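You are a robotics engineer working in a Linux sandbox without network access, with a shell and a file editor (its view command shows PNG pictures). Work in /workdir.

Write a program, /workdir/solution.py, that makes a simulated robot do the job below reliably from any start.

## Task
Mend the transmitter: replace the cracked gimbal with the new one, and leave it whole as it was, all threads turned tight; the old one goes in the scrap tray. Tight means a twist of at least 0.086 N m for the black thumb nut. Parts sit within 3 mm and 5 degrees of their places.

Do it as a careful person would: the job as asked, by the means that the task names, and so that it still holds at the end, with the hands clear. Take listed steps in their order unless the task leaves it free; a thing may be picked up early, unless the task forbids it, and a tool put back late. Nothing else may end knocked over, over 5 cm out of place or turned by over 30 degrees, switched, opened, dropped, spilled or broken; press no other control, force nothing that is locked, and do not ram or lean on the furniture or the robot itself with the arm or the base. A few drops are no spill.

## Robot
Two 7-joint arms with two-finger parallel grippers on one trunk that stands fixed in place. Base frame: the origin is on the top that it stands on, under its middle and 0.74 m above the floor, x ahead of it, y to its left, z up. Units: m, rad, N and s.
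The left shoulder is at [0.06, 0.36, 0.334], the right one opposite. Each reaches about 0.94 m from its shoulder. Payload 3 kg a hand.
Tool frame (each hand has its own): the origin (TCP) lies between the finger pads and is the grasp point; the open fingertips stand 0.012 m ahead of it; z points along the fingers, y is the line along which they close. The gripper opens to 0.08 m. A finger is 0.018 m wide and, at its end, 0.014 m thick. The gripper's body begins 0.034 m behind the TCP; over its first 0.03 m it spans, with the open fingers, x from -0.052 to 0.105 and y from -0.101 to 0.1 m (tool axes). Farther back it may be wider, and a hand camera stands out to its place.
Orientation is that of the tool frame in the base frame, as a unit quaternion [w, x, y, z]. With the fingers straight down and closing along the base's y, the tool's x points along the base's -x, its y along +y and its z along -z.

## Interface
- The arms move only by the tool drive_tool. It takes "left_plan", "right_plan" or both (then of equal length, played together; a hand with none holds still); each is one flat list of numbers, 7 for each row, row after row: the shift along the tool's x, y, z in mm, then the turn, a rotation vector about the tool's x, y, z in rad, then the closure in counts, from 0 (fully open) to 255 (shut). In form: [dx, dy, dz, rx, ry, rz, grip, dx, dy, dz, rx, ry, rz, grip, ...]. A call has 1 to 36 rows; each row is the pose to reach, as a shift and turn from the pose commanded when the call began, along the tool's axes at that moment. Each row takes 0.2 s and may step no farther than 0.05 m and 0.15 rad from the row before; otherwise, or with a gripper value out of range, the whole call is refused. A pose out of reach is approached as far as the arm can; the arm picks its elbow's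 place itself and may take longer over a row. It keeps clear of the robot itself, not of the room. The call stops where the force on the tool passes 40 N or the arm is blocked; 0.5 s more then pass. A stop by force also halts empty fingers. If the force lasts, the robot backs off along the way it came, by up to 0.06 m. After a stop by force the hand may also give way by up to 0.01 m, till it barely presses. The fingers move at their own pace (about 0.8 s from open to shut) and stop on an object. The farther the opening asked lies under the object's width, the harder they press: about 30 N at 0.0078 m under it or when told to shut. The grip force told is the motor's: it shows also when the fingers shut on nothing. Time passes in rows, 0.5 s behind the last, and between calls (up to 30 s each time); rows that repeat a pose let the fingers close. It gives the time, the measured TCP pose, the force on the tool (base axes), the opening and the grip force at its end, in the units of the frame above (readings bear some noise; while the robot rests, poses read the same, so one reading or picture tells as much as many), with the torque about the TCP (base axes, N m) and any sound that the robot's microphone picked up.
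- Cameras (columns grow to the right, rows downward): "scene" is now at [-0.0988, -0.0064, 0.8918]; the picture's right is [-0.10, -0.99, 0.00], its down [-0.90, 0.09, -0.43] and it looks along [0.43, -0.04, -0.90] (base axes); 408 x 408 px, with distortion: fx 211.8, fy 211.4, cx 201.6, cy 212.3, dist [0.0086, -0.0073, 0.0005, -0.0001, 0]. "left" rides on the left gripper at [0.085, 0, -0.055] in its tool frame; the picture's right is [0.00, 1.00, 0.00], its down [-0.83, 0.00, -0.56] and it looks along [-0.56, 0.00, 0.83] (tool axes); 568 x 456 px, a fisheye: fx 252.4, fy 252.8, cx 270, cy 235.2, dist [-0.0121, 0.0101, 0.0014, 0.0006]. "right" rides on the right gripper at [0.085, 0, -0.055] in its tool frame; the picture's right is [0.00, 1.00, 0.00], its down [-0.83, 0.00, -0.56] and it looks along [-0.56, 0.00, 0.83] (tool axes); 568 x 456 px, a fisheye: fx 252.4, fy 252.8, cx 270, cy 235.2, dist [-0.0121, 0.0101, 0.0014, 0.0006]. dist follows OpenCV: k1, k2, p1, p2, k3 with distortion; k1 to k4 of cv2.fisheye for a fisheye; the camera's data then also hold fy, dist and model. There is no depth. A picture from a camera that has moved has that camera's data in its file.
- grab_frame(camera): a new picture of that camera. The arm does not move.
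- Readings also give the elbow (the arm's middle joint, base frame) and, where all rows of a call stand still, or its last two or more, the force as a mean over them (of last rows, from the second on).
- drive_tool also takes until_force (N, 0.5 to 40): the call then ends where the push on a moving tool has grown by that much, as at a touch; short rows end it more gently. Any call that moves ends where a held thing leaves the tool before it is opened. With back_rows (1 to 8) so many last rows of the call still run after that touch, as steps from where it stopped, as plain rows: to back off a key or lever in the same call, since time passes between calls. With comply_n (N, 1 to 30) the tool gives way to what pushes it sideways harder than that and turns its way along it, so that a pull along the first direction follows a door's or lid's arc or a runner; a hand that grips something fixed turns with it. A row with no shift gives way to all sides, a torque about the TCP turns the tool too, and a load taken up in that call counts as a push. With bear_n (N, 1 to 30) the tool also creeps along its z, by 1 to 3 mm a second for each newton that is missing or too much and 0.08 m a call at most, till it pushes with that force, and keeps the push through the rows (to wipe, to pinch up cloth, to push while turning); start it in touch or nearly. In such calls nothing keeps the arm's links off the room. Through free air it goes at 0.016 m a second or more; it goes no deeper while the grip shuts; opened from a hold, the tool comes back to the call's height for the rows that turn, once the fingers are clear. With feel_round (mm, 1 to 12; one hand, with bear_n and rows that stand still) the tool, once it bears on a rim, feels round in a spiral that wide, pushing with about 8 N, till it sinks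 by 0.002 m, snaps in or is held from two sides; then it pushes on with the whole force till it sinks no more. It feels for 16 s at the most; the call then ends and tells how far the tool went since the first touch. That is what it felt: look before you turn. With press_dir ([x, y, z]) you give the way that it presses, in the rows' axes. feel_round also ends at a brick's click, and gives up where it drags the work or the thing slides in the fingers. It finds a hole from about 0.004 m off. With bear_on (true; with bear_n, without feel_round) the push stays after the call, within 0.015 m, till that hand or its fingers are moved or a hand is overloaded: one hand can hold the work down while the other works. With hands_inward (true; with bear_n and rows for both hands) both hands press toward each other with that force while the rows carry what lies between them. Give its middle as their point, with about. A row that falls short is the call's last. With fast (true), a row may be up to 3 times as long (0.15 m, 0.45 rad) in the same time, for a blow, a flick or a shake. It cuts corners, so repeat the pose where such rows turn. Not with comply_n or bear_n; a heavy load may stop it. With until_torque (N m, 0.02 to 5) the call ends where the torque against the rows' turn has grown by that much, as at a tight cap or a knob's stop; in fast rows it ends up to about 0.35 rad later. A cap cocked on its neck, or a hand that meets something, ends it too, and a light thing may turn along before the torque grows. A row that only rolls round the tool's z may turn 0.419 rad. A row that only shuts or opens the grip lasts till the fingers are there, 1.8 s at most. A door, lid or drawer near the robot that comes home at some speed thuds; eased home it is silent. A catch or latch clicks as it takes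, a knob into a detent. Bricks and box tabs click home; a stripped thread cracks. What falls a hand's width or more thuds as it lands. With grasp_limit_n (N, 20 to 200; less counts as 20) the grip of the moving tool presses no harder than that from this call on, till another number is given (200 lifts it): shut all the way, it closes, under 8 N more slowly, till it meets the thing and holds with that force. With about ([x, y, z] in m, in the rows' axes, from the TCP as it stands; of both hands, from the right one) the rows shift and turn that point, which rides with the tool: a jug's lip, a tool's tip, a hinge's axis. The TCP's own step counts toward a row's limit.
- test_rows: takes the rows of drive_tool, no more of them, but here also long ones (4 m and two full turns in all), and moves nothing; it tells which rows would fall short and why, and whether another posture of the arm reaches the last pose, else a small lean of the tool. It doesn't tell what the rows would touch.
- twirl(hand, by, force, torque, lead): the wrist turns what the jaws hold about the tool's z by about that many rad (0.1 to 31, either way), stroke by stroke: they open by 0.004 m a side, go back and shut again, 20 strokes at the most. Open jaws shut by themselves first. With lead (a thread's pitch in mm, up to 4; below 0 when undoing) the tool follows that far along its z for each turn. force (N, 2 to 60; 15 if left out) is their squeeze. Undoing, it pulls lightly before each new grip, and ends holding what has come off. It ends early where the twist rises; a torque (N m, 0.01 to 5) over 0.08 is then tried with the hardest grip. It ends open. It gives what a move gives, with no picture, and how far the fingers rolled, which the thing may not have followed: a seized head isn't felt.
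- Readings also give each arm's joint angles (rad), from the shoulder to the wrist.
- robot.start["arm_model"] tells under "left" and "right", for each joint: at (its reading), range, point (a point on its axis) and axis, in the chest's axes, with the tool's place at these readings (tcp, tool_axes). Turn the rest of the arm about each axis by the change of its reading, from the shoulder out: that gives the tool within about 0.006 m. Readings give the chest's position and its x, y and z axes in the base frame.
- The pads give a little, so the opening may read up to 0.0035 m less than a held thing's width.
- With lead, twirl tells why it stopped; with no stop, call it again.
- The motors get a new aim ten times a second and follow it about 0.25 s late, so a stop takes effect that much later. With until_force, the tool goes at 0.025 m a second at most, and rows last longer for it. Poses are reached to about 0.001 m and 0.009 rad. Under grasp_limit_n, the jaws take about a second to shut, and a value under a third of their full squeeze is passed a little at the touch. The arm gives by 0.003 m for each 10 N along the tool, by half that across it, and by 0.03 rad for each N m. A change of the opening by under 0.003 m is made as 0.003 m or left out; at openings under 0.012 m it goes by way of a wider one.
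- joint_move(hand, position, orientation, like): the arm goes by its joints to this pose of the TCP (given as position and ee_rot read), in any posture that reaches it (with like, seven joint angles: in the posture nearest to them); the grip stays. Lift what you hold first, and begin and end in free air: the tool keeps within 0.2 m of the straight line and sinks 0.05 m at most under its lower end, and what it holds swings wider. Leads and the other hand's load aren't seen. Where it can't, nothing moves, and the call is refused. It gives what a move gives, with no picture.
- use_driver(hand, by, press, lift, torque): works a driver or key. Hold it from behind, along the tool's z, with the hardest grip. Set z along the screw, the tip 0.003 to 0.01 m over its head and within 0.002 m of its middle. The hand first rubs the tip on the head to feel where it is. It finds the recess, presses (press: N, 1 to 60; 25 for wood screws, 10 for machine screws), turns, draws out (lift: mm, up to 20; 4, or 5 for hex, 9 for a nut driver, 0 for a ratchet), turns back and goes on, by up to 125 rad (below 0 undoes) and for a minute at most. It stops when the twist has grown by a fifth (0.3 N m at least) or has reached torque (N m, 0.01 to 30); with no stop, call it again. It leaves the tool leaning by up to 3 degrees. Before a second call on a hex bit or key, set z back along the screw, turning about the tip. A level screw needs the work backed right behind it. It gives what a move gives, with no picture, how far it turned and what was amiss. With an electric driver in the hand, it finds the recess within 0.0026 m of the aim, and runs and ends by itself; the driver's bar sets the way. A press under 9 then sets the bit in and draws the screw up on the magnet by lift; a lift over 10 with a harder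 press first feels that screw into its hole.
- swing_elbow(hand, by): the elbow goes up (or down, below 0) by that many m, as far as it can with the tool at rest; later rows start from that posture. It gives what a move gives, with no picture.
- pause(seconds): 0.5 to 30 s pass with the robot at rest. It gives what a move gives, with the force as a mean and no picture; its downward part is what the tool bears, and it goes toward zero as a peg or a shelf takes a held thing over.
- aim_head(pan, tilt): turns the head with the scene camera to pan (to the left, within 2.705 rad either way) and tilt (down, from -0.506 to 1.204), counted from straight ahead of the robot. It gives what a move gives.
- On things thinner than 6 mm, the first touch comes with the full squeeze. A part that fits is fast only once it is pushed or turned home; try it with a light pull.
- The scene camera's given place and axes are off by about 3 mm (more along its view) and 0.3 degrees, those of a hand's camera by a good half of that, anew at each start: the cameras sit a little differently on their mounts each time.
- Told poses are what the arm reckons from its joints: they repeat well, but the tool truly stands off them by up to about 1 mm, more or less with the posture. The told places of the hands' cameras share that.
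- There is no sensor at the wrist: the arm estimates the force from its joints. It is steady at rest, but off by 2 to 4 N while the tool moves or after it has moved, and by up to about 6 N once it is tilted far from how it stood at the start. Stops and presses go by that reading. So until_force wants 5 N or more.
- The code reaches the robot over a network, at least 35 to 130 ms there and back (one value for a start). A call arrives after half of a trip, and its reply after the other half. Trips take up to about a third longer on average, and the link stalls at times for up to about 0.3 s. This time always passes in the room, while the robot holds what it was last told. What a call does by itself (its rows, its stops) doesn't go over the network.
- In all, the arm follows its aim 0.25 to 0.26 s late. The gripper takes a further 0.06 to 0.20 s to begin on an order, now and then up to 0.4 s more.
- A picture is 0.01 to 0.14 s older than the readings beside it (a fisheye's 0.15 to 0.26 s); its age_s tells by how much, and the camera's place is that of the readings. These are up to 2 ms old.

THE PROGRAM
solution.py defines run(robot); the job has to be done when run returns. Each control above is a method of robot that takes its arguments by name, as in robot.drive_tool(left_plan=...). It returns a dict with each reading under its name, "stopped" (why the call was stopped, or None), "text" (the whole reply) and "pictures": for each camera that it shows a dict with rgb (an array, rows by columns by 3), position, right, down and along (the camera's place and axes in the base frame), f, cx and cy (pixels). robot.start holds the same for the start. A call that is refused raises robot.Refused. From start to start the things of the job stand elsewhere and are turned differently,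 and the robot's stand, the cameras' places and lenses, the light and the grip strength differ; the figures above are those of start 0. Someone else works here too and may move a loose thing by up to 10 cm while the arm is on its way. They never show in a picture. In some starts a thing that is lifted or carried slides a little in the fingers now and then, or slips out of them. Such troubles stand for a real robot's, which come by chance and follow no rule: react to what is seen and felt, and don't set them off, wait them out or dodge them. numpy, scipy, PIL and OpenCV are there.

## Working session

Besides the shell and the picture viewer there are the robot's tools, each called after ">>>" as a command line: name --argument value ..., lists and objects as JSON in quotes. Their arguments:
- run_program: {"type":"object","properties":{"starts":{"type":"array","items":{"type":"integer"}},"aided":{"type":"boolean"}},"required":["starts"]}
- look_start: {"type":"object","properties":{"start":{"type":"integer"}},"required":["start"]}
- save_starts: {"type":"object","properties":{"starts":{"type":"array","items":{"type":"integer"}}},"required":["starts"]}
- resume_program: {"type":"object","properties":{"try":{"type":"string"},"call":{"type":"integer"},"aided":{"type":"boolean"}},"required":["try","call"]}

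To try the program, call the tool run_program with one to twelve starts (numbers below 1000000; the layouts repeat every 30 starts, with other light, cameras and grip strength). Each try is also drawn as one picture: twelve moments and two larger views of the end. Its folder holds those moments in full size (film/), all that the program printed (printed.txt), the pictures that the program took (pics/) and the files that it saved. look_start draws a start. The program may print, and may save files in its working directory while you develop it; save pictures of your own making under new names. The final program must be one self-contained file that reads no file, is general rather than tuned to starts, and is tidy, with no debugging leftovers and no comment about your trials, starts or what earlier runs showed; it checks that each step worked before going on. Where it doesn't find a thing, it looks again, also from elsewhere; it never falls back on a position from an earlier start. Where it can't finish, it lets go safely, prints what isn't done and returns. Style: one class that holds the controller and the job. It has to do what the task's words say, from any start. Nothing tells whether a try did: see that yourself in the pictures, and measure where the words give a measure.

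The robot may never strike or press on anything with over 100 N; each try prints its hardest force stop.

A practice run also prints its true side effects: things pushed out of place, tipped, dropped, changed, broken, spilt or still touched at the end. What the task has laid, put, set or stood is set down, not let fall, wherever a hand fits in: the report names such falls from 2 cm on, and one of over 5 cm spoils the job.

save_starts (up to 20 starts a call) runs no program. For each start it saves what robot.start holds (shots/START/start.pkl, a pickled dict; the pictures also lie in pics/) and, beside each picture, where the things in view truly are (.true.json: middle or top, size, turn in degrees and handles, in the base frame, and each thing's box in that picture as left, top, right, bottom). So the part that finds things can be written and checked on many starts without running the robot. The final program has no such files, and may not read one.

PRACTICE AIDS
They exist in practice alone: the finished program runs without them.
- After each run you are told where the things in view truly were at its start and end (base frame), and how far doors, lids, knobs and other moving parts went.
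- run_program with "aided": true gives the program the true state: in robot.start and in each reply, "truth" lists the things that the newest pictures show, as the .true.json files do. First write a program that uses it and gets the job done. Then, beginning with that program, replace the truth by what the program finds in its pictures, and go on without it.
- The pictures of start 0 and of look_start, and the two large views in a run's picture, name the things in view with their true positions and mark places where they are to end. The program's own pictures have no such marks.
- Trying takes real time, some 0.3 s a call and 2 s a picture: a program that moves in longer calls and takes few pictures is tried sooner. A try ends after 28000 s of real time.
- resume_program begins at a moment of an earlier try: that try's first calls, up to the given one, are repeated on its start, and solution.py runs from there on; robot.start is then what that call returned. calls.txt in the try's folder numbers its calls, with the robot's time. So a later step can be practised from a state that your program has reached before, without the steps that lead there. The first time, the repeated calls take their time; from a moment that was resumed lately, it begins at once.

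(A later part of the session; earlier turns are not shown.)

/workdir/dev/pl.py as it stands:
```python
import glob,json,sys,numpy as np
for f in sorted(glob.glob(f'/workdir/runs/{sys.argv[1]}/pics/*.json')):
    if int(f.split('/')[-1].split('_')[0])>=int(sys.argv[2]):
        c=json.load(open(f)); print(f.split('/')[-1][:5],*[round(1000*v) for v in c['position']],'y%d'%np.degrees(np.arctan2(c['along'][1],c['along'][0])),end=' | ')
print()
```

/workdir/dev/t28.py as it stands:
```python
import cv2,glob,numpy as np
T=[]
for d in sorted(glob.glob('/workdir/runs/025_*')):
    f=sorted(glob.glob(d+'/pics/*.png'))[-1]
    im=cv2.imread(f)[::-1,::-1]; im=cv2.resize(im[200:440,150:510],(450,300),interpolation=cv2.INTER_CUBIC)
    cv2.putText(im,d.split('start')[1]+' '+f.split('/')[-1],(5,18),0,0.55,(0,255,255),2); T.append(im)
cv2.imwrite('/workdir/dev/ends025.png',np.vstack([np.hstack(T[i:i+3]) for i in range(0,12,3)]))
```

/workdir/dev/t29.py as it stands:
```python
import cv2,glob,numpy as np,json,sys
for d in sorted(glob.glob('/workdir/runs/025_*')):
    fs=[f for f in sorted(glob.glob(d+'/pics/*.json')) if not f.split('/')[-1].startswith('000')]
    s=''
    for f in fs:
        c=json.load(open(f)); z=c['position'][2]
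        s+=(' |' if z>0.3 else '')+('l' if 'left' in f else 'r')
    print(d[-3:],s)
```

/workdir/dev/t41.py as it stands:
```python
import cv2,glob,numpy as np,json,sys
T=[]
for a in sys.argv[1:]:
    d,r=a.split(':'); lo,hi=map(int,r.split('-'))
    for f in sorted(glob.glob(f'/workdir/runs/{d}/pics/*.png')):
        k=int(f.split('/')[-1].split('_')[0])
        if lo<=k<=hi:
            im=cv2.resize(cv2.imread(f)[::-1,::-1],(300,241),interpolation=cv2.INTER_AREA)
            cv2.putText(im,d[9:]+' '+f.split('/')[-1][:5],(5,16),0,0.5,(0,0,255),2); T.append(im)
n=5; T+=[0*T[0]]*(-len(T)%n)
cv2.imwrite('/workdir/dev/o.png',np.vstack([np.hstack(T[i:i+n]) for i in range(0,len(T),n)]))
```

View /workdir/dev/o.png

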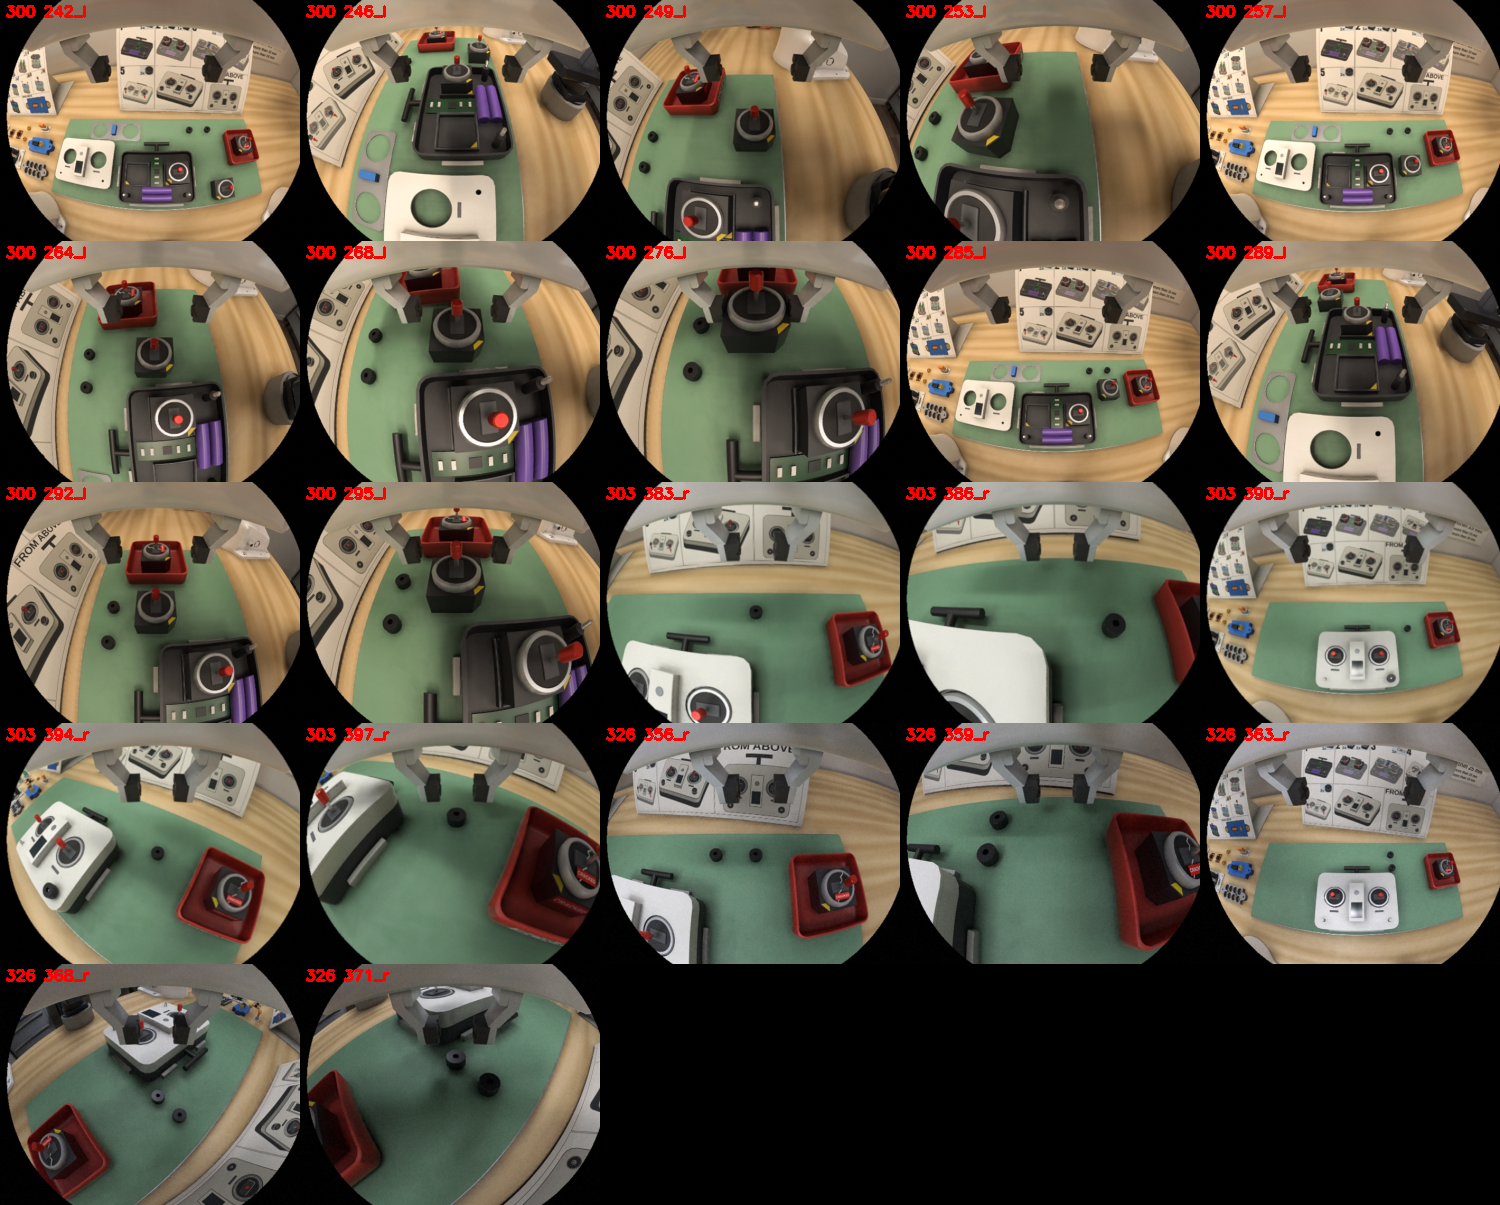

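>>> run_program --starts '[334,336,337,338,340,343,344,349,352,357,358,359]'

```text
start 334: the program ran to its end; ended at 731 s after 395 calls; force stops 0; side effects: none; picture: runs/026_start334/film.png
truly, at the start (base frame, m): new gimbal middle [0.197, -0.135, 0.042], turned 142.0 degrees; right gimbal middle [0.278, -0.016, 0.048], turned -90.0 degrees; gimbal clamp middle [0.278, 0.03, 0.053], turned -90.0 degrees; white face shell middle [0.27, 0.03, 0.05], turned -90.0 degrees; black thumb nut middle [0.226, 0.096, 0.058], turned -90.0 degrees; black thumb nut middle [0.226, -0.036, 0.058], turned -90.0 degrees; cracked gimbal middle [0.278, 0.076, 0.048], turned -90.0 degrees; scrap tray top [0.336, -0.21, 0.014], turned 90.0 degrees; scrap tray middle [0.336, -0.21, 0.024], turned -90.0 degrees; transmitter leaflet middle [0.579, 0.041, 0.133], turned -84.0 degrees; green repair board middle [0.315, 0.03, 0.01], turned -90.0 degrees; transmitter lower shell middle [0.284, 0.03, 0.036], turned -90.0 degrees
truly, at the end (base frame, m): new gimbal middle [0.277, 0.075, 0.048], turned -89.0 degrees; right gimbal middle [0.278, -0.016, 0.048], turned -89.0 degrees; gimbal clamp middle [0.277, 0.029, 0.053], turned -89.0 degrees; white face shell middle [0.27, 0.029, 0.05], turned -89.0 degrees; black thumb nut middle [0.225, 0.095, 0.058], turned 83.0 degrees; black thumb nut middle [0.226, -0.037, 0.058], turned 86.0 degrees; cracked gimbal middle [0.336, -0.21, 0.046], turned -90.0 degrees; scrap tray top [0.336, -0.21, 0.014], turned 90.0 degrees; battery pack leaflet middle [0.553, 0.62, 0.133], turned -90.0 degrees; orange fuse middle [0.397, 0.445, 0.02], turned -90.0 degrees; gold thumb nut middle [0.392, 0.558, 0.006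], turned -90.0 degrees; gold thumb nut middle [0.342, 0.558, 0.006], turned -90.0 degrees; copper bus plate middle [0.36, 0.627, 0.006], turned -90.0 degrees; blue pack lid middle [0.327, 0.435, 0.017], turned -90.0 degrees; cell holder middle [0.26, 0.62, 0.055], turned -90.0 degrees; copper bus plate middle [0.36, 0.703, 0.006], turned -90.0 degrees
The transmitter is mended and the cracked gimbal is in the scrap tray.

start 336: the program ran to its end; ended at 780 s after 461 calls; force stops 0; side effects: none; picture: runs/026_start336/film.png
truly, at the start (base frame, m): new gimbal middle [0.182, 0.179, 0.042], turned 128.0 degrees; right gimbal middle [0.228, -0.016, 0.048], turned -90.0 degrees; gimbal clamp middle [0.228, 0.03, 0.053], turned -90.0 degrees; white face shell middle [0.22, 0.03, 0.05], turned -90.0 degrees; black thumb nut middle [0.176, 0.096, 0.058], turned -90.0 degrees; black thumb nut middle [0.176, -0.036, 0.058], turned -90.0 degrees; cracked gimbal middle [0.228, 0.076, 0.048], turned -90.0 degrees; scrap tray top [0.286, -0.21, 0.014], turned 90.0 degrees; transmitter leaflet middle [0.533, 0.085, 0.133], turned -94.0 degrees; scrap tray middle [0.286, -0.21, 0.024], turned -90.0 degrees; orange fuse middle [0.347, 0.445, 0.02], turned -90.0 degrees; blue pack lid middle [0.277, 0.435, 0.017], turned -90.0 degrees; battery pack leaflet middle [0.503, 0.62, 0.133], turned -90.0 degrees; green repair board middle [0.265, 0.03, 0.01], turned -90.0 degrees; transmitter lower shell middle [0.234, 0.03, 0.036], turned -90.0 degrees
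truly, at the end (base frame, m): new gimbal middle [0.227, 0.076, 0.048], turned -90.0 degrees; right gimbal middle [0.227, -0.016, 0.048], turned -90.0 degrees; gimbal clamp middle [0.226, 0.031, 0.053], turned -90.0 degrees; white face shell middle [0.218, 0.031, 0.05], turned -90.0 degrees; black thumb nut middle [0.175, 0.096, 0.058], turned 81.0 degrees; black thumb nut middle [0.175, -0.036, 0.058], turned 82.0 degrees; cracked gimbal middle [0.286, -0.209, 0.046], turned -90.0 degrees; scrap tray top [0.286, -0.21, 0.014], turned 90.0 degrees; battery pack leaflet middle [0.503, 0.62, 0.133], turned -90.0 degrees; orange fuse middle [0.347, 0.445, 0.02], turned -90.0 degrees; gold thumb nut middle [0.342, 0.558, 0.006], turned -90.0 degrees; gold thumb nut middle [0.292, 0.558, 0.006], turned -90.0 degrees; copper bus plate middle [0.31, 0.627, 0.006], turned -90.0 degrees; blue pack lid middle [0.277, 0.435, 0.017], turned -90.0 degrees; copper bus plate middle [0.31, 0.703, 0.006], turned -90.0 degrees; cell holder middle [0.21, 0.62, 0.055], turned -90.0 degrees
The transmitter is mended and the cracked gimbal is in the scrap tray.

start 337: the program ran to its end; ended at 767 s after 446 calls; force stops 0; side effects: none; picture: runs/026_start337/film.png
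truly, at the start (base frame, m): new gimbal middle [0.179, -0.198, 0.039], turned 170.0 degrees; right gimbal middle [0.278, -0.066, 0.048], turned -90.0 degrees; gimbal clamp middle [0.278, -0.02, 0.053], turned -90.0 degrees; white face shell middle [0.27, -0.02, 0.05], turned -90.0 degrees; black thumb nut middle [0.226, 0.046, 0.058], turned -90.0 degrees; black thumb nut middle [0.226, -0.086, 0.058], turned -90.0 degrees; cracked gimbal middle [0.278, 0.026, 0.048], turned -90.0 degrees; scrap tray top [0.336, -0.26, 0.014], turned 90.0 degrees; transmitter leaflet middle [0.591, 0.018, 0.133], turned -85.0 degrees; scrap tray middle [0.336, -0.26, 0.024], turned -90.0 degrees; green repair board middle [0.315, -0.02, 0.01], turned -90.0 degrees; transmitter lower shell middle [0.284, -0.02, 0.036], turned -90.0 degrees
truly, at the end (base frame, m): new gimbal middle [0.277, 0.026, 0.048], turned -90.0 degrees; right gimbal middle [0.277, -0.066, 0.048], turned -90.0 degrees; gimbal clamp middle [0.276, -0.02, 0.053], turned -89.0 degrees; white face shell middle [0.269, -0.02, 0.05], turned -90.0 degrees; black thumb nut middle [0.225, 0.046, 0.058], turned 80.0 degrees; black thumb nut middle [0.225, -0.086, 0.058], turned 57.0 degrees; cracked gimbal middle [0.338, -0.258, 0.046], turned -90.0 degrees; scrap tray top [0.336, -0.26, 0.014], turned 90.0 degrees; battery pack leaflet middle [0.553, 0.57, 0.133], turned -90.0 degrees; gold thumb nut middle [0.392, 0.508, 0.006], turned -90.0 degrees; copper bus plate middle [0.36, 0.577, 0.006], turned -90.0 degrees; gold thumb nut middle [0.342, 0.508, 0.006], turned -90.0 degrees; orange fuse middle [0.397, 0.395, 0.02], turned -90.0 degrees; cell holder middle [0.26, 0.57, 0.055], turned -90.0 degrees; copper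 bus plate middle [0.36, 0.653, 0.006], turned -90.0 degrees; blue pack lid middle [0.327, 0.385, 0.017], turned -90.0 degrees
The transmitter is mended and the cracked gimbal is in the scrap tray.

start 338: the program ran to its end; ended at 751 s after 421 calls; force stops 0; side effects: none; picture: runs/026_start338/film.png
truly, at the start (base frame, m): new gimbal middle [0.216, -0.177, 0.042], turned 25.0 degrees; right gimbal middle [0.278, 0.034, 0.048], turned -90.0 degrees; gimbal clamp middle [0.278, 0.08, 0.053], turned -90.0 degrees; white face shell middle [0.27, 0.08, 0.05], turned -90.0 degrees; black thumb nut middle [0.226, 0.146, 0.058], turned -90.0 degrees; black thumb nut middle [0.226, 0.014, 0.058], turned -90.0 degrees; cracked gimbal middle [0.278, 0.126, 0.048], turned -90.0 degrees; scrap tray top [0.336, -0.16, 0.014], turned 90.0 degrees; transmitter leaflet middle [0.591, 0.079, 0.133], turned -90.0 degrees; scrap tray middle [0.336, -0.16, 0.024], turned -90.0 degrees; orange fuse middle [0.397, 0.495, 0.02], turned -90.0 degrees; battery pack leaflet middle [0.553, 0.67, 0.133], turned -90.0 degrees
truly, at the end (base frame, m): new gimbal middle [0.278, 0.126, 0.048], turned -90.0 degrees; right gimbal middle [0.277, 0.034, 0.048], turned -90.0 degrees; gimbal clamp middle [0.277, 0.08, 0.053], turned -91.0 degrees; white face shell middle [0.27, 0.08, 0.05], turned -90.0 degrees; black thumb nut middle [0.226, 0.147, 0.058], turned 81.0 degrees; black thumb nut middle [0.225, 0.015, 0.058], turned 82.0 degrees; cracked gimbal middle [0.336, -0.161, 0.046], turned -90.0 degrees; scrap tray top [0.336, -0.16, 0.014], turned 90.0 degrees; battery pack leaflet middle [0.553, 0.67, 0.133], turned -90.0 degrees; orange fuse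 middle [0.397, 0.495, 0.02], turned -90.0 degrees; gold thumb nut middle [0.392, 0.608, 0.006], turned -90.0 degrees; blue pack lid middle [0.327, 0.485, 0.017], turned -90.0 degrees; gold thumb nut middle [0.342, 0.608, 0.006], turned -90.0 degrees; copper bus plate middle [0.36, 0.677, 0.006], turned -90.0 degrees; cell holder middle [0.26, 0.67, 0.055], turned -90.0 degrees; grey cell spacer middle [0.24, 0.485, 0.01], turned -90.0 degrees
The transmitter is mended and the cracked gimbal is in the scrap tray.

start 340: the program ran to its end; ended at 690 s after 381 calls; force stops 0; side effects: none; picture: runs/026_start340/film.png
truly, at the start (base frame, m): new gimbal middle [0.172, -0.07, 0.037], turned -83.0 degrees; right gimbal middle [0.278, 0.084, 0.048], turned -90.0 degrees; gimbal clamp middle [0.278, 0.13, 0.053], turned -90.0 degrees; white face shell middle [0.27, 0.13, 0.05], turned -90.0 degrees; black thumb nut middle [0.226, 0.196, 0.058], turned -90.0 degrees; black thumb nut middle [0.226, 0.064, 0.058], turned -90.0 degrees; cracked gimbal middle [0.278, 0.176, 0.048], turned -90.0 degrees; scrap tray top [0.336, -0.11, 0.014], turned 90.0 degrees; orange fuse middle [0.397, 0.545, 0.02], turned -90.0 degrees; transmitter leaflet middle [0.599, 0.123, 0.133], turned -94.0 degrees; blue pack lid middle [0.327, 0.535, 0.017], turned -90.0 degrees; battery pack leaflet middle [0.553, 0.72, 0.133], turned -90.0 degrees; gold thumb nut middle [0.392, 0.658, 0.006], turned -90.0 degrees; gold thumb nut middle [0.342, 0.658, 0.006], turned -90.0 degrees; grey cell spacer middle [0.24, 0.535, 0.01], turned -90.0 degrees; copper bus plate middle [0.36, 0.727, 0.006], turned -90.0 degrees
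truly, at the end (base frame, m): new gimbal middle [0.277, 0.176, 0.048], turned -90.0 degrees; right gimbal middle [0.277, 0.083, 0.048], turned -90.0 degrees; gimbal clamp middle [0.276, 0.13, 0.053], turned -90.0 degrees; white face shell middle [0.269, 0.129, 0.05], turned -90.0 degrees; black thumb nut middle [0.225, 0.195, 0.058], turned 82.0 degrees; black thumb nut middle [0.225, 0.063, 0.058], turned 85.0 degrees; cracked gimbal middle [0.336, -0.112, 0.046], turned -90.0 degrees; scrap tray top [0.336, -0.11, 0.014], turned 90.0 degrees; orange fuse middle [0.397, 0.545, 0.02], turned -90.0 degrees; battery pack leaflet middle [0.553, 0.72, 0.133], turned -90.0 degrees; blue pack lid middle [0.327, 0.535, 0.017], turned -90.0 degrees; gold thumb nut middle [0.392, 0.658, 0.006], turned -90.0 degrees; gold thumb nut middle [0.342, 0.658, 0.006], turned -90.0 degrees; grey cell spacer middle [0.24, 0.535, 0.01], turned -90.0 degrees; copper bus plate middle [0.36, 0.727, 0.006], turned -90.0 degrees; orange t-shirt middle [0.183, -0.622, 0.04], its own corners (two of the hem, then the upper outer ends) [[0.193, -0.504, 0.002], [0.202, -0.633, 0.002], [0.08, -0.521, 0.002], [0.254, -0.549, 0.001]], the middle of its top edge [0.16, -0.756, 0.005], 13% lying open
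The transmitter is mended and the cracked gimbal is in the scrap tray.

start 343: the program ran to its end; ended at 801 s after 475 calls; force stops 0; side effects: none; picture: runs/026_start343/film.png
truly, at the start (base frame, m): new gimbal middle [0.155, -0.038, 0.042], turned -102.0 degrees; right gimbal middle [0.228, 0.084, 0.048], turned -90.0 degrees; gimbal clamp middle [0.228, 0.13, 0.053], turned -90.0 degrees; white face shell middle [0.22, 0.13, 0.05], turned -90.0 degrees; black thumb nut middle [0.176, 0.196, 0.058], turned -90.0 degrees; black thumb nut middle [0.176, 0.064, 0.058], turned -90.0 degrees; cracked gimbal middle [0.228, 0.176, 0.048], turned -90.0 degrees; scrap tray top [0.286, -0.11, 0.014], turned 90.0 degrees; transmitter leaflet middle [0.527, 0.067, 0.133], turned -83.0 degrees; orange fuse middle [0.347, 0.545, 0.02], turned -90.0 degrees; blue pack lid middle [0.277, 0.535, 0.017], turned -90.0 degrees; battery pack leaflet middle [0.504, 0.72, 0.133], turned -90.0 degrees; gold thumb nut middle [0.342, 0.658, 0.006], turned -90.0 degrees; gold thumb nut middle [0.292, 0.658, 0.006], turned -90.0 degrees; grey cell spacer middle [0.19, 0.535, 0.01], turned -90.0 degrees; scrap tray middle [0.286, -0.11, 0.024], turned -90.0 degrees
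truly, at the end (base frame, m): new gimbal middle [0.228, 0.176, 0.048], turned -90.0 degrees; right gimbal middle [0.227, 0.084, 0.048], turned -90.0 degrees; gimbal clamp middle [0.227, 0.131, 0.053], turned -90.0 degrees; white face shell middle [0.219, 0.131, 0.05], turned -90.0 degrees; black thumb nut middle [0.176, 0.196, 0.058], turned 64.0 degrees; black thumb nut middle [0.175, 0.064, 0.058], turned 85.0 degrees; cracked gimbal middle [0.286, -0.111, 0.046], turned -90.0 degrees; scrap tray top [0.286, -0.11, 0.014], turned 90.0 degrees; battery pack leaflet middle [0.504, 0.72, 0.133], turned -90.0 degrees; orange fuse middle [0.347, 0.545, 0.02], turned -90.0 degrees; blue pack lid middle [0.277, 0.535, 0.017], turned -90.0 degrees; gold thumb nut middle [0.342, 0.658, 0.006], turned -90.0 degrees; gold thumb nut middle [0.292, 0.658, 0.006], turned -90.0 degrees; copper bus plate middle [0.31, 0.727, 0.006], turned -90.0 degrees; grey cell spacer middle [0.19, 0.535, 0.01], turned -90.0 degrees; orange t-shirt middle [0.133, -0.622, 0.04], its own corners (two of the hem, then the upper outer ends) [[0.143, -0.505, 0.002], [0.152, -0.633, 0.002], [0.029, -0.521, 0.002], [0.204, -0.549, 0.001]], the middle of its top edge [0.109, -0.756, 0.005], 13% lying open
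The transmitter is mended and the cracked gimbal is in the scrap tray.

start 344: the program ran to its end; ended at 737 s after 399 calls; force stops 0; side effects: none; picture: runs/026_start344/film.png
truly, at the start (base frame, m): new gimbal middle [0.231, -0.116, 0.042], turned 101.0 degrees; right gimbal middle [0.278, 0.034, 0.048], turned -90.0 degrees; gimbal clamp middle [0.278, 0.08, 0.053], turned -90.0 degrees; white face shell middle [0.27, 0.08, 0.05], turned -90.0 degrees; black thumb nut middle [0.226, 0.146, 0.058], turned -90.0 degrees; black thumb nut middle [0.226, 0.014, 0.058], turned -90.0 degrees; cracked gimbal middle [0.278, 0.126, 0.048], turned -90.0 degrees; scrap tray top [0.336, -0.16, 0.014], turned 90.0 degrees; transmitter leaflet middle [0.603, 0.055, 0.133], turned -92.0 degrees; scrap tray middle [0.336, -0.16, 0.024], turned -90.0 degrees; orange fuse middle [0.397, 0.495, 0.02], turned -90.0 degrees; green repair board middle [0.315, 0.08, 0.01], turned -90.0 degrees; blue pack lid middle [0.327, 0.485, 0.017], turned -90.0 degrees; transmitter lower shell middle [0.284, 0.08, 0.036], turned -90.0 degrees; battery pack leaflet middle [0.554, 0.67, 0.133], turned -90.0 degrees
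truly, at the end (base frame, m): new gimbal middle [0.277, 0.126, 0.048], turned -90.0 degrees; right gimbal middle [0.278, 0.034, 0.048], turned -90.0 degrees; gimbal clamp middle [0.277, 0.08, 0.053], turned -90.0 degrees; white face shell middle [0.269, 0.081, 0.05], turned -89.0 degrees; black thumb nut middle [0.225, 0.146, 0.058], turned 83.0 degrees; black thumb nut middle [0.225, 0.014, 0.058], turned 84.0 degrees; cracked gimbal middle [0.336, -0.161, 0.046], turned -89.0 degrees; scrap tray top [0.336, -0.16, 0.014], turned 90.0 degrees; battery pack leaflet middle [0.554, 0.67, 0.133], turned -90.0 degrees; orange fuse middle [0.397, 0.495, 0.02], turned -90.0 degrees; gold thumb nut middle [0.392, 0.608, 0.006], turned -90.0 degrees; blue pack lid middle [0.327, 0.485, 0.017], turned -90.0 degrees; gold thumb nut middle [0.342, 0.608, 0.006], turned -90.0 degrees; copper bus plate middle [0.36, 0.677, 0.006], turned -90.0 degrees; cell holder middle [0.26, 0.67, 0.055], turned -90.0 degrees; grey cell spacer middle [0.24, 0.485, 0.01], turned -90.0 degrees
The transmitter is mended and the cracked gimbal is in the scrap tray.

start 349: the program ran to its end; ended at 905 s after 568 calls; force stops 0; side effects: none; picture: runs/026_start349/film.png
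truly, at the start (base frame, m): new gimbal middle [0.151, -0.191, 0.042], turned -54.0 degrees; right gimbal middle [0.228, -0.016, 0.048], turned -90.0 degrees; gimbal clamp middle [0.228, 0.03, 0.053], turned -90.0 degrees; white face shell middle [0.22, 0.03, 0.05], turned -90.0 degrees; black thumb nut middle [0.176, 0.096, 0.058], turned -90.0 degrees; black thumb nut middle [0.176, -0.036, 0.058], turned -90.0 degrees; cracked gimbal middle [0.228, 0.076, 0.048], turned -90.0 degrees; scrap tray top [0.286, -0.21, 0.014], turned 90.0 degrees; transmitter leaflet middle [0.548, 0.034, 0.133], turned -95.0 degrees; scrap tray middle [0.286, -0.21, 0.024], turned -90.0 degrees; green repair board middle [0.265, 0.03, 0.01], turned -90.0 degrees; transmitter lower shell middle [0.234, 0.03, 0.036], turned -90.0 degrees
truly, at the end (base frame, m): new gimbal middle [0.227, 0.075, 0.048], turned -90.0 degrees; right gimbal middle [0.227, -0.017, 0.048], turned -90.0 degrees; gimbal clamp middle [0.226, 0.029, 0.053], turned -90.0 degrees; white face shell middle [0.219, 0.03, 0.05], turned -90.0 degrees; black thumb nut middle [0.175, 0.095, 0.058], turned 82.0 degrees; black thumb nut middle [0.175, -0.037, 0.058], turned 84.0 degrees; cracked gimbal middle [0.286, -0.208, 0.046], turned -89.0 degrees; scrap tray top [0.286, -0.21, 0.014], turned 90.0 degrees; battery pack leaflet middle [0.503, 0.62, 0.133], turned -90.0 degrees; orange fuse middle [0.347, 0.445, 0.02], turned -90.0 degrees; gold thumb nut middle [0.342, 0.558, 0.006], turned -90.0 degrees; gold thumb nut middle [0.292, 0.558, 0.006], turned -90.0 degrees; copper bus plate middle [0.31, 0.627, 0.006], turned -90.0 degrees; blue pack lid middle [0.277, 0.435, 0.017], turned -90.0 degrees; copper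 bus plate middle [0.31, 0.703, 0.006], turned -90.0 degrees; cell holder middle [0.21, 0.62, 0.055], turned -90.0 degrees
The transmitter is mended and the cracked gimbal is in the scrap tray.

start 352: the program ran to its end; ended at 710 s after 397 calls; force stops 0; side effects: none; picture: runs/026_start352/film.png
truly, at the start (base frame, m): new gimbal middle [0.176, -0.1, 0.039], turned 137.0 degrees; right gimbal middle [0.278, 0.034, 0.048], turned -90.0 degrees; gimbal clamp middle [0.278, 0.08, 0.053], turned -90.0 degrees; white face shell middle [0.27, 0.08, 0.05], turned -90.0 degrees; black thumb nut middle [0.226, 0.146, 0.058], turned -90.0 degrees; black thumb nut middle [0.226, 0.014, 0.058], turned -90.0 degrees; cracked gimbal middle [0.278, 0.126, 0.048], turned -90.0 degrees; scrap tray top [0.336, -0.16, 0.014], turned 90.0 degrees; transmitter leaflet middle [0.583, 0.13, 0.133], turned -95.0 degrees; orange fuse middle [0.397, 0.495, 0.02], turned -90.0 degrees; scrap tray middle [0.336, -0.16, 0.024], turned -90.0 degrees; blue pack lid middle [0.327, 0.485, 0.017], turned -90.0 degrees; green repair board middle [0.315, 0.08, 0.01], turned -90.0 degrees; transmitter lower shell middle [0.284, 0.08, 0.036], turned -90.0 degrees
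truly, at the end (base frame, m): new gimbal middle [0.277, 0.126, 0.048], turned -90.0 degrees; right gimbal middle [0.277, 0.034, 0.048], turned -90.0 degrees; gimbal clamp middle [0.276, 0.08, 0.053], turned -90.0 degrees; white face shell middle [0.269, 0.08, 0.05], turned -90.0 degrees; black thumb nut middle [0.225, 0.146, 0.058], turned 83.0 degrees; black thumb nut middle [0.225, 0.014, 0.058], turned 85.0 degrees; cracked gimbal middle [0.337, -0.162, 0.046], turned -90.0 degrees; scrap tray top [0.336, -0.16, 0.014], turned 90.0 degrees; battery pack leaflet middle [0.554, 0.67, 0.133], turned -90.0 degrees; orange fuse middle [0.397, 0.495, 0.02], turned -90.0 degrees; gold thumb nut middle [0.392, 0.608, 0.006], turned -90.0 degrees; blue pack lid middle [0.327, 0.485, 0.017], turned -90.0 degrees; gold thumb nut middle [0.342, 0.608, 0.006], turned -90.0 degrees; copper bus plate middle [0.36, 0.677, 0.006], turned -90.0 degrees; cell holder middle [0.26, 0.67, 0.055], turned -90.0 degrees; grey cell spacer middle [0.24, 0.485, 0.01], turned -90.0 degrees
The transmitter is mended and the cracked gimbal is in the scrap tray.

start 357: the program ran to its end; ended at 717 s after 394 calls; force stops 0; side effects: none; picture: runs/026_start357/film.png
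truly, at the start (base frame, m): new gimbal middle [0.215, -0.158, 0.042], turned -68.0 degrees; right gimbal middle [0.278, 0.034, 0.048], turned -90.0 degrees; gimbal clamp middle [0.278, 0.08, 0.053], turned -90.0 degrees; white face shell middle [0.27, 0.08, 0.05], turned -90.0 degrees; black thumb nut middle [0.226, 0.146, 0.058], turned -90.0 degrees; black thumb nut middle [0.226, 0.014, 0.058], turned -90.0 degrees; cracked gimbal middle [0.278, 0.126, 0.048], turned -90.0 degrees; scrap tray top [0.336, -0.16, 0.014], turned 90.0 degrees; transmitter leaflet middle [0.571, 0.062, 0.133], turned -86.0 degrees; scrap tray middle [0.336, -0.16, 0.024], turned -90.0 degrees; orange fuse middle [0.397, 0.495, 0.02], turned -90.0 degrees; green repair board middle [0.315, 0.08, 0.01], turned -90.0 degrees; transmitter lower shell middle [0.284, 0.08, 0.036], turned -90.0 degrees; blue pack lid middle [0.327, 0.485, 0.017], turned -90.0 degrees
truly, at the end (base frame, m): new gimbal middle [0.277, 0.126, 0.048], turned -90.0 degrees; right gimbal middle [0.277, 0.034, 0.048], turned -90.0 degrees; gimbal clamp middle [0.276, 0.08, 0.053], turned -90.0 degrees; white face shell middle [0.269, 0.081, 0.05], turned -90.0 degrees; black thumb nut middle [0.225, 0.146, 0.058], turned 83.0 degrees; black thumb nut middle [0.225, 0.014, 0.058], turned 84.0 degrees; cracked gimbal middle [0.337, -0.162, 0.046], turned -90.0 degrees; scrap tray top [0.336, -0.16, 0.014], turned 90.0 degrees; battery pack leaflet middle [0.553, 0.67, 0.133], turned -90.0 degrees; orange fuse middle [0.397, 0.495, 0.02], turned -90.0 degrees; gold thumb nut middle [0.392, 0.608, 0.006], turned -90.0 degrees; blue pack lid middle [0.327, 0.485, 0.017], turned -90.0 degrees; gold thumb nut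 middle [0.342, 0.608, 0.006], turned -90.0 degrees; copper bus plate middle [0.36, 0.677, 0.006], turned -90.0 degrees; cell holder middle [0.26, 0.67, 0.055], turned -90.0 degrees; grey cell spacer middle [0.24, 0.485, 0.01], turned -90.0 degrees
The transmitter is mended and the cracked gimbal is in the scrap tray.

start 358: the program ran to its end; ended at 467 s after 333 calls; force stops 0; side effects: none; picture: runs/026_start358/film.png
truly, at the start (base frame, m): new gimbal middle [0.224, -0.034, 0.042], turned -127.0 degrees; right gimbal middle [0.278, 0.134, 0.048], turned -90.0 degrees; gimbal clamp middle [0.278, 0.18, 0.053], turned -90.0 degrees; white face shell middle [0.27, 0.18, 0.05], turned -90.0 degrees; black thumb nut middle [0.226, 0.246, 0.058], turned -90.0 degrees; black thumb nut middle [0.226, 0.114, 0.058], turned -90.0 degrees; cracked gimbal middle [0.278, 0.226, 0.048], turned -90.0 degrees; scrap tray top [0.336, -0.06, 0.014], turned 90.0 degrees; transmitter leaflet middle [0.584, 0.072, 0.133], turned -94.0 degrees; blue pack lid middle [0.327, 0.585, 0.017], turned -90.0 degrees; orange fuse middle [0.397, 0.595, 0.02], turned -90.0 degrees; grey cell spacer middle [0.24, 0.585, 0.01], turned -90.0 degrees; scrap tray middle [0.336, -0.06, 0.024], turned -90.0 degrees; transmitter lower shell middle [0.284, 0.18, 0.036], turned -90.0 degrees; green repair board middle [0.315, 0.18, 0.01], turned -90.0 degrees; gold thumb nut middle [0.342, 0.708, 0.006], turned -90.0 degrees
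truly, at the end (base frame, m): new gimbal middle [0.278, 0.227, 0.048], turned -90.0 degrees; right gimbal middle [0.278, 0.134, 0.048], turned -90.0 degrees; gimbal clamp middle [0.278, 0.181, 0.053], turned -90.0 degrees; white face shell middle [0.345, 0.387, 0.026], turned -91.0 degrees; black thumb nut middle [0.4, 0.09, 0.016], turned 24.0 degrees; black thumb nut middle [0.4, 0.036, 0.016], turned 112.0 degrees; cracked gimbal middle [0.336, -0.06, 0.046], turned -90.0 degrees; scrap tray top [0.336, -0.06, 0.014], turned 90.0 degrees; orange fuse middle [0.397, 0.595, 0.02], turned -90.0 degrees; blue pack lid middle [0.327, 0.585, 0.017], turned -90.0 degrees; battery pack leaflet middle [0.553, 0.77, 0.133], turned -90.0 degrees; gold thumb nut middle [0.392, 0.708, 0.006], turned -90.0 degrees; gold thumb nut middle [0.342, 0.708, 0.006], turned -90.0 degrees; orange t-shirt middle [0.183, -0.572, 0.04], its own corners (two of the hem, then the upper outer ends) [[0.193, -0.454, 0.002], [0.202, -0.583, 0.002], [0.08, -0.471, 0.002], [0.254, -0.499, 0.001]], the middle of its top edge [0.16, -0.706, 0.005], 13% lying open; grey cell spacer middle [0.24, 0.585, 0.01], turned -90.0 degrees; copper bus plate middle [0.36, 0.777, 0.006], turned -90.0 degrees
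Stopped, because there is no room on the board for the face shell. Not done: fit the face shell; tighten the right thumb nut; tighten the left thumb nut; see that the cracked gimbal is still in the scrap tray.

start 359: the program ran to its end; ended at 831 s after 499 calls; force stops 0; side effects: none; picture: runs/026_start359/film.png
truly, at the start (base frame, m): new gimbal middle [0.207, -0.073, 0.042], turned -6.0 degrees; right gimbal middle [0.278, 0.134, 0.048], turned -90.0 degrees; gimbal clamp middle [0.278, 0.18, 0.053], turned -90.0 degrees; white face shell middle [0.27, 0.18, 0.05], turned -90.0 degrees; black thumb nut middle [0.226, 0.246, 0.058], turned -90.0 degrees; black thumb nut middle [0.226, 0.114, 0.058], turned -90.0 degrees; cracked gimbal middle [0.278, 0.226, 0.048], turned -90.0 degrees; scrap tray top [0.336, -0.06, 0.014], turned 90.0 degrees; transmitter leaflet middle [0.578, 0.11, 0.133], turned -84.0 degrees; orange fuse middle [0.397, 0.595, 0.02], turned -90.0 degrees; blue pack lid middle [0.327, 0.585, 0.017], turned -90.0 degrees; grey cell spacer middle [0.24, 0.585, 0.01], turned -90.0 degrees; gold thumb nut middle [0.392, 0.708, 0.006], turned -90.0 degrees; gold thumb nut middle [0.342, 0.708, 0.006], turned -90.0 degrees; scrap tray middle [0.336, -0.06, 0.024], turned -90.0 degrees; battery pack leaflet middle [0.553, 0.77, 0.133], turned -90.0 degrees
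truly, at the end (base frame, m): new gimbal middle [0.277, 0.226, 0.048], turned -90.0 degrees; right gimbal middle [0.277, 0.134, 0.048], turned -90.0 degrees; gimbal clamp middle [0.277, 0.181, 0.053], turned -90.0 degrees; white face shell middle [0.269, 0.18, 0.05], turned -90.0 degrees; black thumb nut middle [0.225, 0.246, 0.058], turned 63.0 degrees; black thumb nut middle [0.225, 0.114, 0.058], turned 86.0 degrees; cracked gimbal middle [0.336, -0.06, 0.046], turned -90.0 degrees; scrap tray top [0.336, -0.06, 0.014], turned 90.0 degrees; orange fuse middle [0.397, 0.595, 0.02], turned -90.0 degrees; blue pack lid middle [0.327, 0.585, 0.017], turned -90.0 degrees; battery pack leaflet middle [0.553, 0.77, 0.133], turned -90.0 degrees; gold thumb nut middle [0.392, 0.708, 0.006], turned -90.0 degrees; gold thumb nut middle [0.342, 0.708, 0.006], turned -90.0 degrees; orange t-shirt middle [0.183, -0.572, 0.04], its own corners (two of the hem, then the upper outer ends) [[0.193, -0.454, 0.002], [0.202, -0.583, 0.002], [0.08, -0.471, 0.002], [0.254, -0.499, 0.001]], the middle of its top edge [0.16, -0.706, 0.005], 13% lying open; grey cell spacer middle [0.24, 0.585, 0.01], turned -90.0 degrees; copper bus plate middle [0.36, 0.777, 0.006], turned -90.0 degrees
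The transmitter is mended and the cracked gimbal is in the scrap tray.
```

```bash
cd /workdir/dev && sed -i 's/025/026/g' t28.py t29.py && python t28.py && python t29.py; python pl.py 026_start358 290; tail -42 ../runs/026_start358/calls.txt | tr '\n' ';' | sed 's/ s / /g'; echo; python t41.py 026_start358:320-400
```

```text
334  |r |rr |rrrrr |rrrrrr |rrrrrr |rrrrrr |rrrrrr |r |lllllllll |lllllllll |l |rrrrrrrr |rrrrrr |rrrrrr |r
336  |r |rr |rrrrrr |rrrrrr |rrrrrr |rrrrrr |r |llllll |l |rrrrr |rrrrrrrrr |rrrrrrrrr |rrrrrrrr |rrrrrr |rrrrrr |r
337  |r |rr |rrrrr |rrrrrr |rrrrrr |rrrrrr |r |llllll |lllll |lllllllll |lllllllll |l |rrrrrrrr |rrr |rrrrrr |rrrrrr |r
338  |r |rr |rrrrr |rrrrrr |rrrrrr |rrrrrr |rrrrrr |r |llll |lllllllll |lllllllll |l |rrrrrrrr |rrrrrr |rrrrrr |r
340  |r |rr |rrrrr |rrrrrr |rrrrrr |rrrrrr |rrrrrr |rrrrrrrrr |rrrrrrrrr |rrrrrrrr |rrrrrr |rrrrrr |r
343  |r |rr |rrrrrr |rrrrrr |rrrrrr |rrrrrr |rrrrrr |rrrrrrrrr |rrrrrrrrr |rrrrrrrr |rrrrrr |rrrrrrrr |r
344  |r |rr |rrrrrr |rrrrrr |rrrrrr |rrrrrr |rrrrrr |r |lllllllll |lllllllll |l |rrrrrrrr |rrrrrr |rrrrrr |r
349  |r |rr |rrrrrrr |rrrrr |rrrrrr |rrrrrr |rrrrrr |r |lllll |lllll |llllll |llll |lll |llll |lllllllll |lllllllll |l |rrrrrrrr |rrrrrr |rrrrrr |r
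352  |r |rr |rrrrr |rrrrrr |rrrrrr |rrrrrr |rrrrrr |r |lllllllll |lllllllll |l |rrrrrrrr |rrrrrr |rrrrrr |r
357  |r |rr |rrrrr |rrrrrr |rrrrrr |rrrrrr |rrrrrr |r |lllllllll |lllllllll |l |rrrrrrrr |rrrrrr |rrrrrr |r
358  |r |rr |rrrrrr |rrrrrr |rrrrrr |rrrrrr |rrrrrr |rrrrrrrrr |rrrrrrrrr |rrrr |r |l
359  |r |rr |rrrrr |rrrrrr |rrrrrr |rrrrrr |rrrrrr |rrrrrrrrr |rrrrrrrrr |rrrrrrrr |rrrrrr |rrrrrrr |r
291_r 278 144 124 y90 | 297_r 278 145 108 y89 | 301_r 278 145 179 y89 | 303_r 278 145 179 y89 | 307_r 232 180 336 y0 | 311_r 193 180 180 y0 | 314_r 315 296 181 y1 | 317_r 316 299 112 y0 | 326_r 194 180 167 y0 | 329_r 192 180 135 y0 | 335_r 192 180 118 y0 | 339_r 192 180 174 y0 | 341_r 192 180 174 y0 | 344_r 230 178 336 y0 | 349_r 177 179 181 y0 | 352_r 200 375 179 y0 | 355_r 201 374 126 y0 | 359_r 230 180 335 y0 | 367_l 231 179 334 y0 | 
292 420.5 drive_tool;293 422.1 drive_tool;294 424.3 drive_tool;295 425.3 pause;296 425.4 grab_frame;297 426.9 drive_tool;298 428.6 drive_tool;299 429.7 pause;300 429.7 grab_frame;301 430.8 pause;302 430.9 grab_frame;303 432.5 drive_tool;304 433.6 pause;305 433.6 grab_frame;306 433.7 test_rows;307 435.3 drive_tool;308 436.4 pause;309 436.4 grab_frame;310 438.2 drive_tool;311 439.3 pause;312 439.4 grab_frame;313 442.4 drive_tool;314 443.4 pause;315 443.5 grab_frame;316 445.1 drive_tool;317 447.1 drive_tool;318 448.1 pause;319 448.2 grab_frame;320 451.6 drive_tool;321 455.7 drive_tool;322 457.1 joint_move;323 458.9 joint_move;324 460.5 drive_tool;325 461.6 pause;326 461.6 grab_frame;327 461.7 test_rows;328 461.8 test_rows;329 461.8 test_rows;330 461.9 test_rows;331 463.5 drive_tool;332 466.1 drive_tool;333 467.4 joint_move;
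```

View /workdir/dev/o.png

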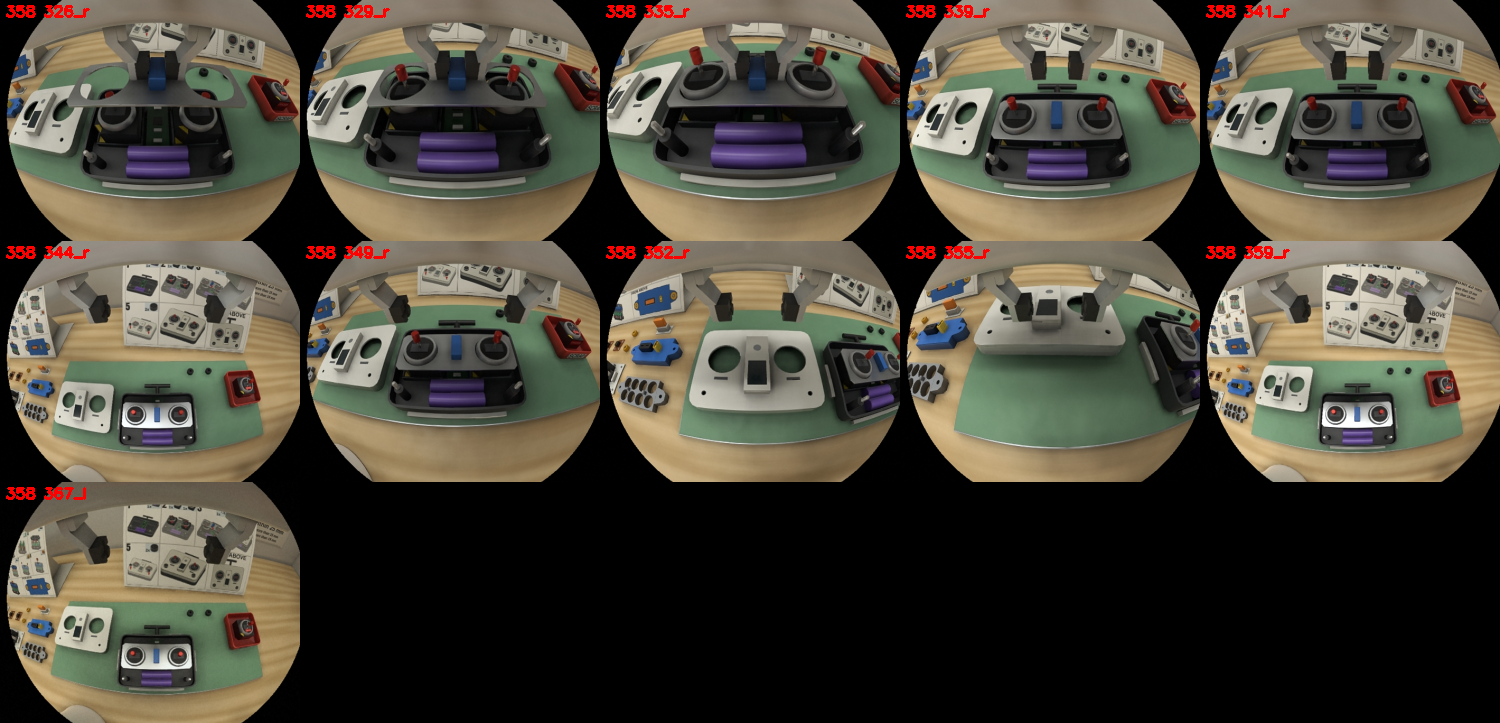

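```bash
cd /workdir/dev && python pl.py 026_start349 0 | tr '|' '\n' | grep _l | head -31 | tr '\n' '|'; echo; a=$(ls ../runs/026_start349/pics/*left.png | sed -n 2p | xargs basename | cut -c1-3); b=$(ls ../runs/026_start349/pics/*left.png | sed -n 31p | xargs basename | cut -c1-3); python t41.py 026_start349:$a-$b
```

```text
000_l 465 104 318 y0 | 242_l 179 28 336 y0 | 246_l 227 159 178 y-90 | 250_l 228 160 130 y-91 | 258_l 233 129 167 y-90 | 260_l 233 129 167 y-90 | 265_l 179 28 335 y0 | 270_l 149 53 180 y1 | 273_l 147 53 139 y1 | 281_l 157 9 180 y1 | 283_l 157 9 180 y1 | 289_l 178 28 334 y0 | 293_l 238 104 195 y-93 | 296_l 237 106 152 y-91 | 305_l 284 -124 138 y-89 | 308_l 286 -126 118 y-90 | 315_l 286 -126 180 y-90 | 318_l 178 29 333 y0 | 331_l 218 -146 181 y-144 | 334_l 219 -142 124 y-144 | 342_l 292 -9 112 y-90 | 351_l 178 28 334 y0 | 355_l 227 159 179 y-89 | 358_l 207 -98 179 y0 | 362_l 179 28 334 y0 | 371_l 230 -57 195 y-84 | 374_l 230 -55 140 y-84 | 383_l 292 -22 129 y-89 | 391_l 179 28 334 y0 | 395_l 226 160 179 y-90 | 398_l 208 -96 179 y0 |
```

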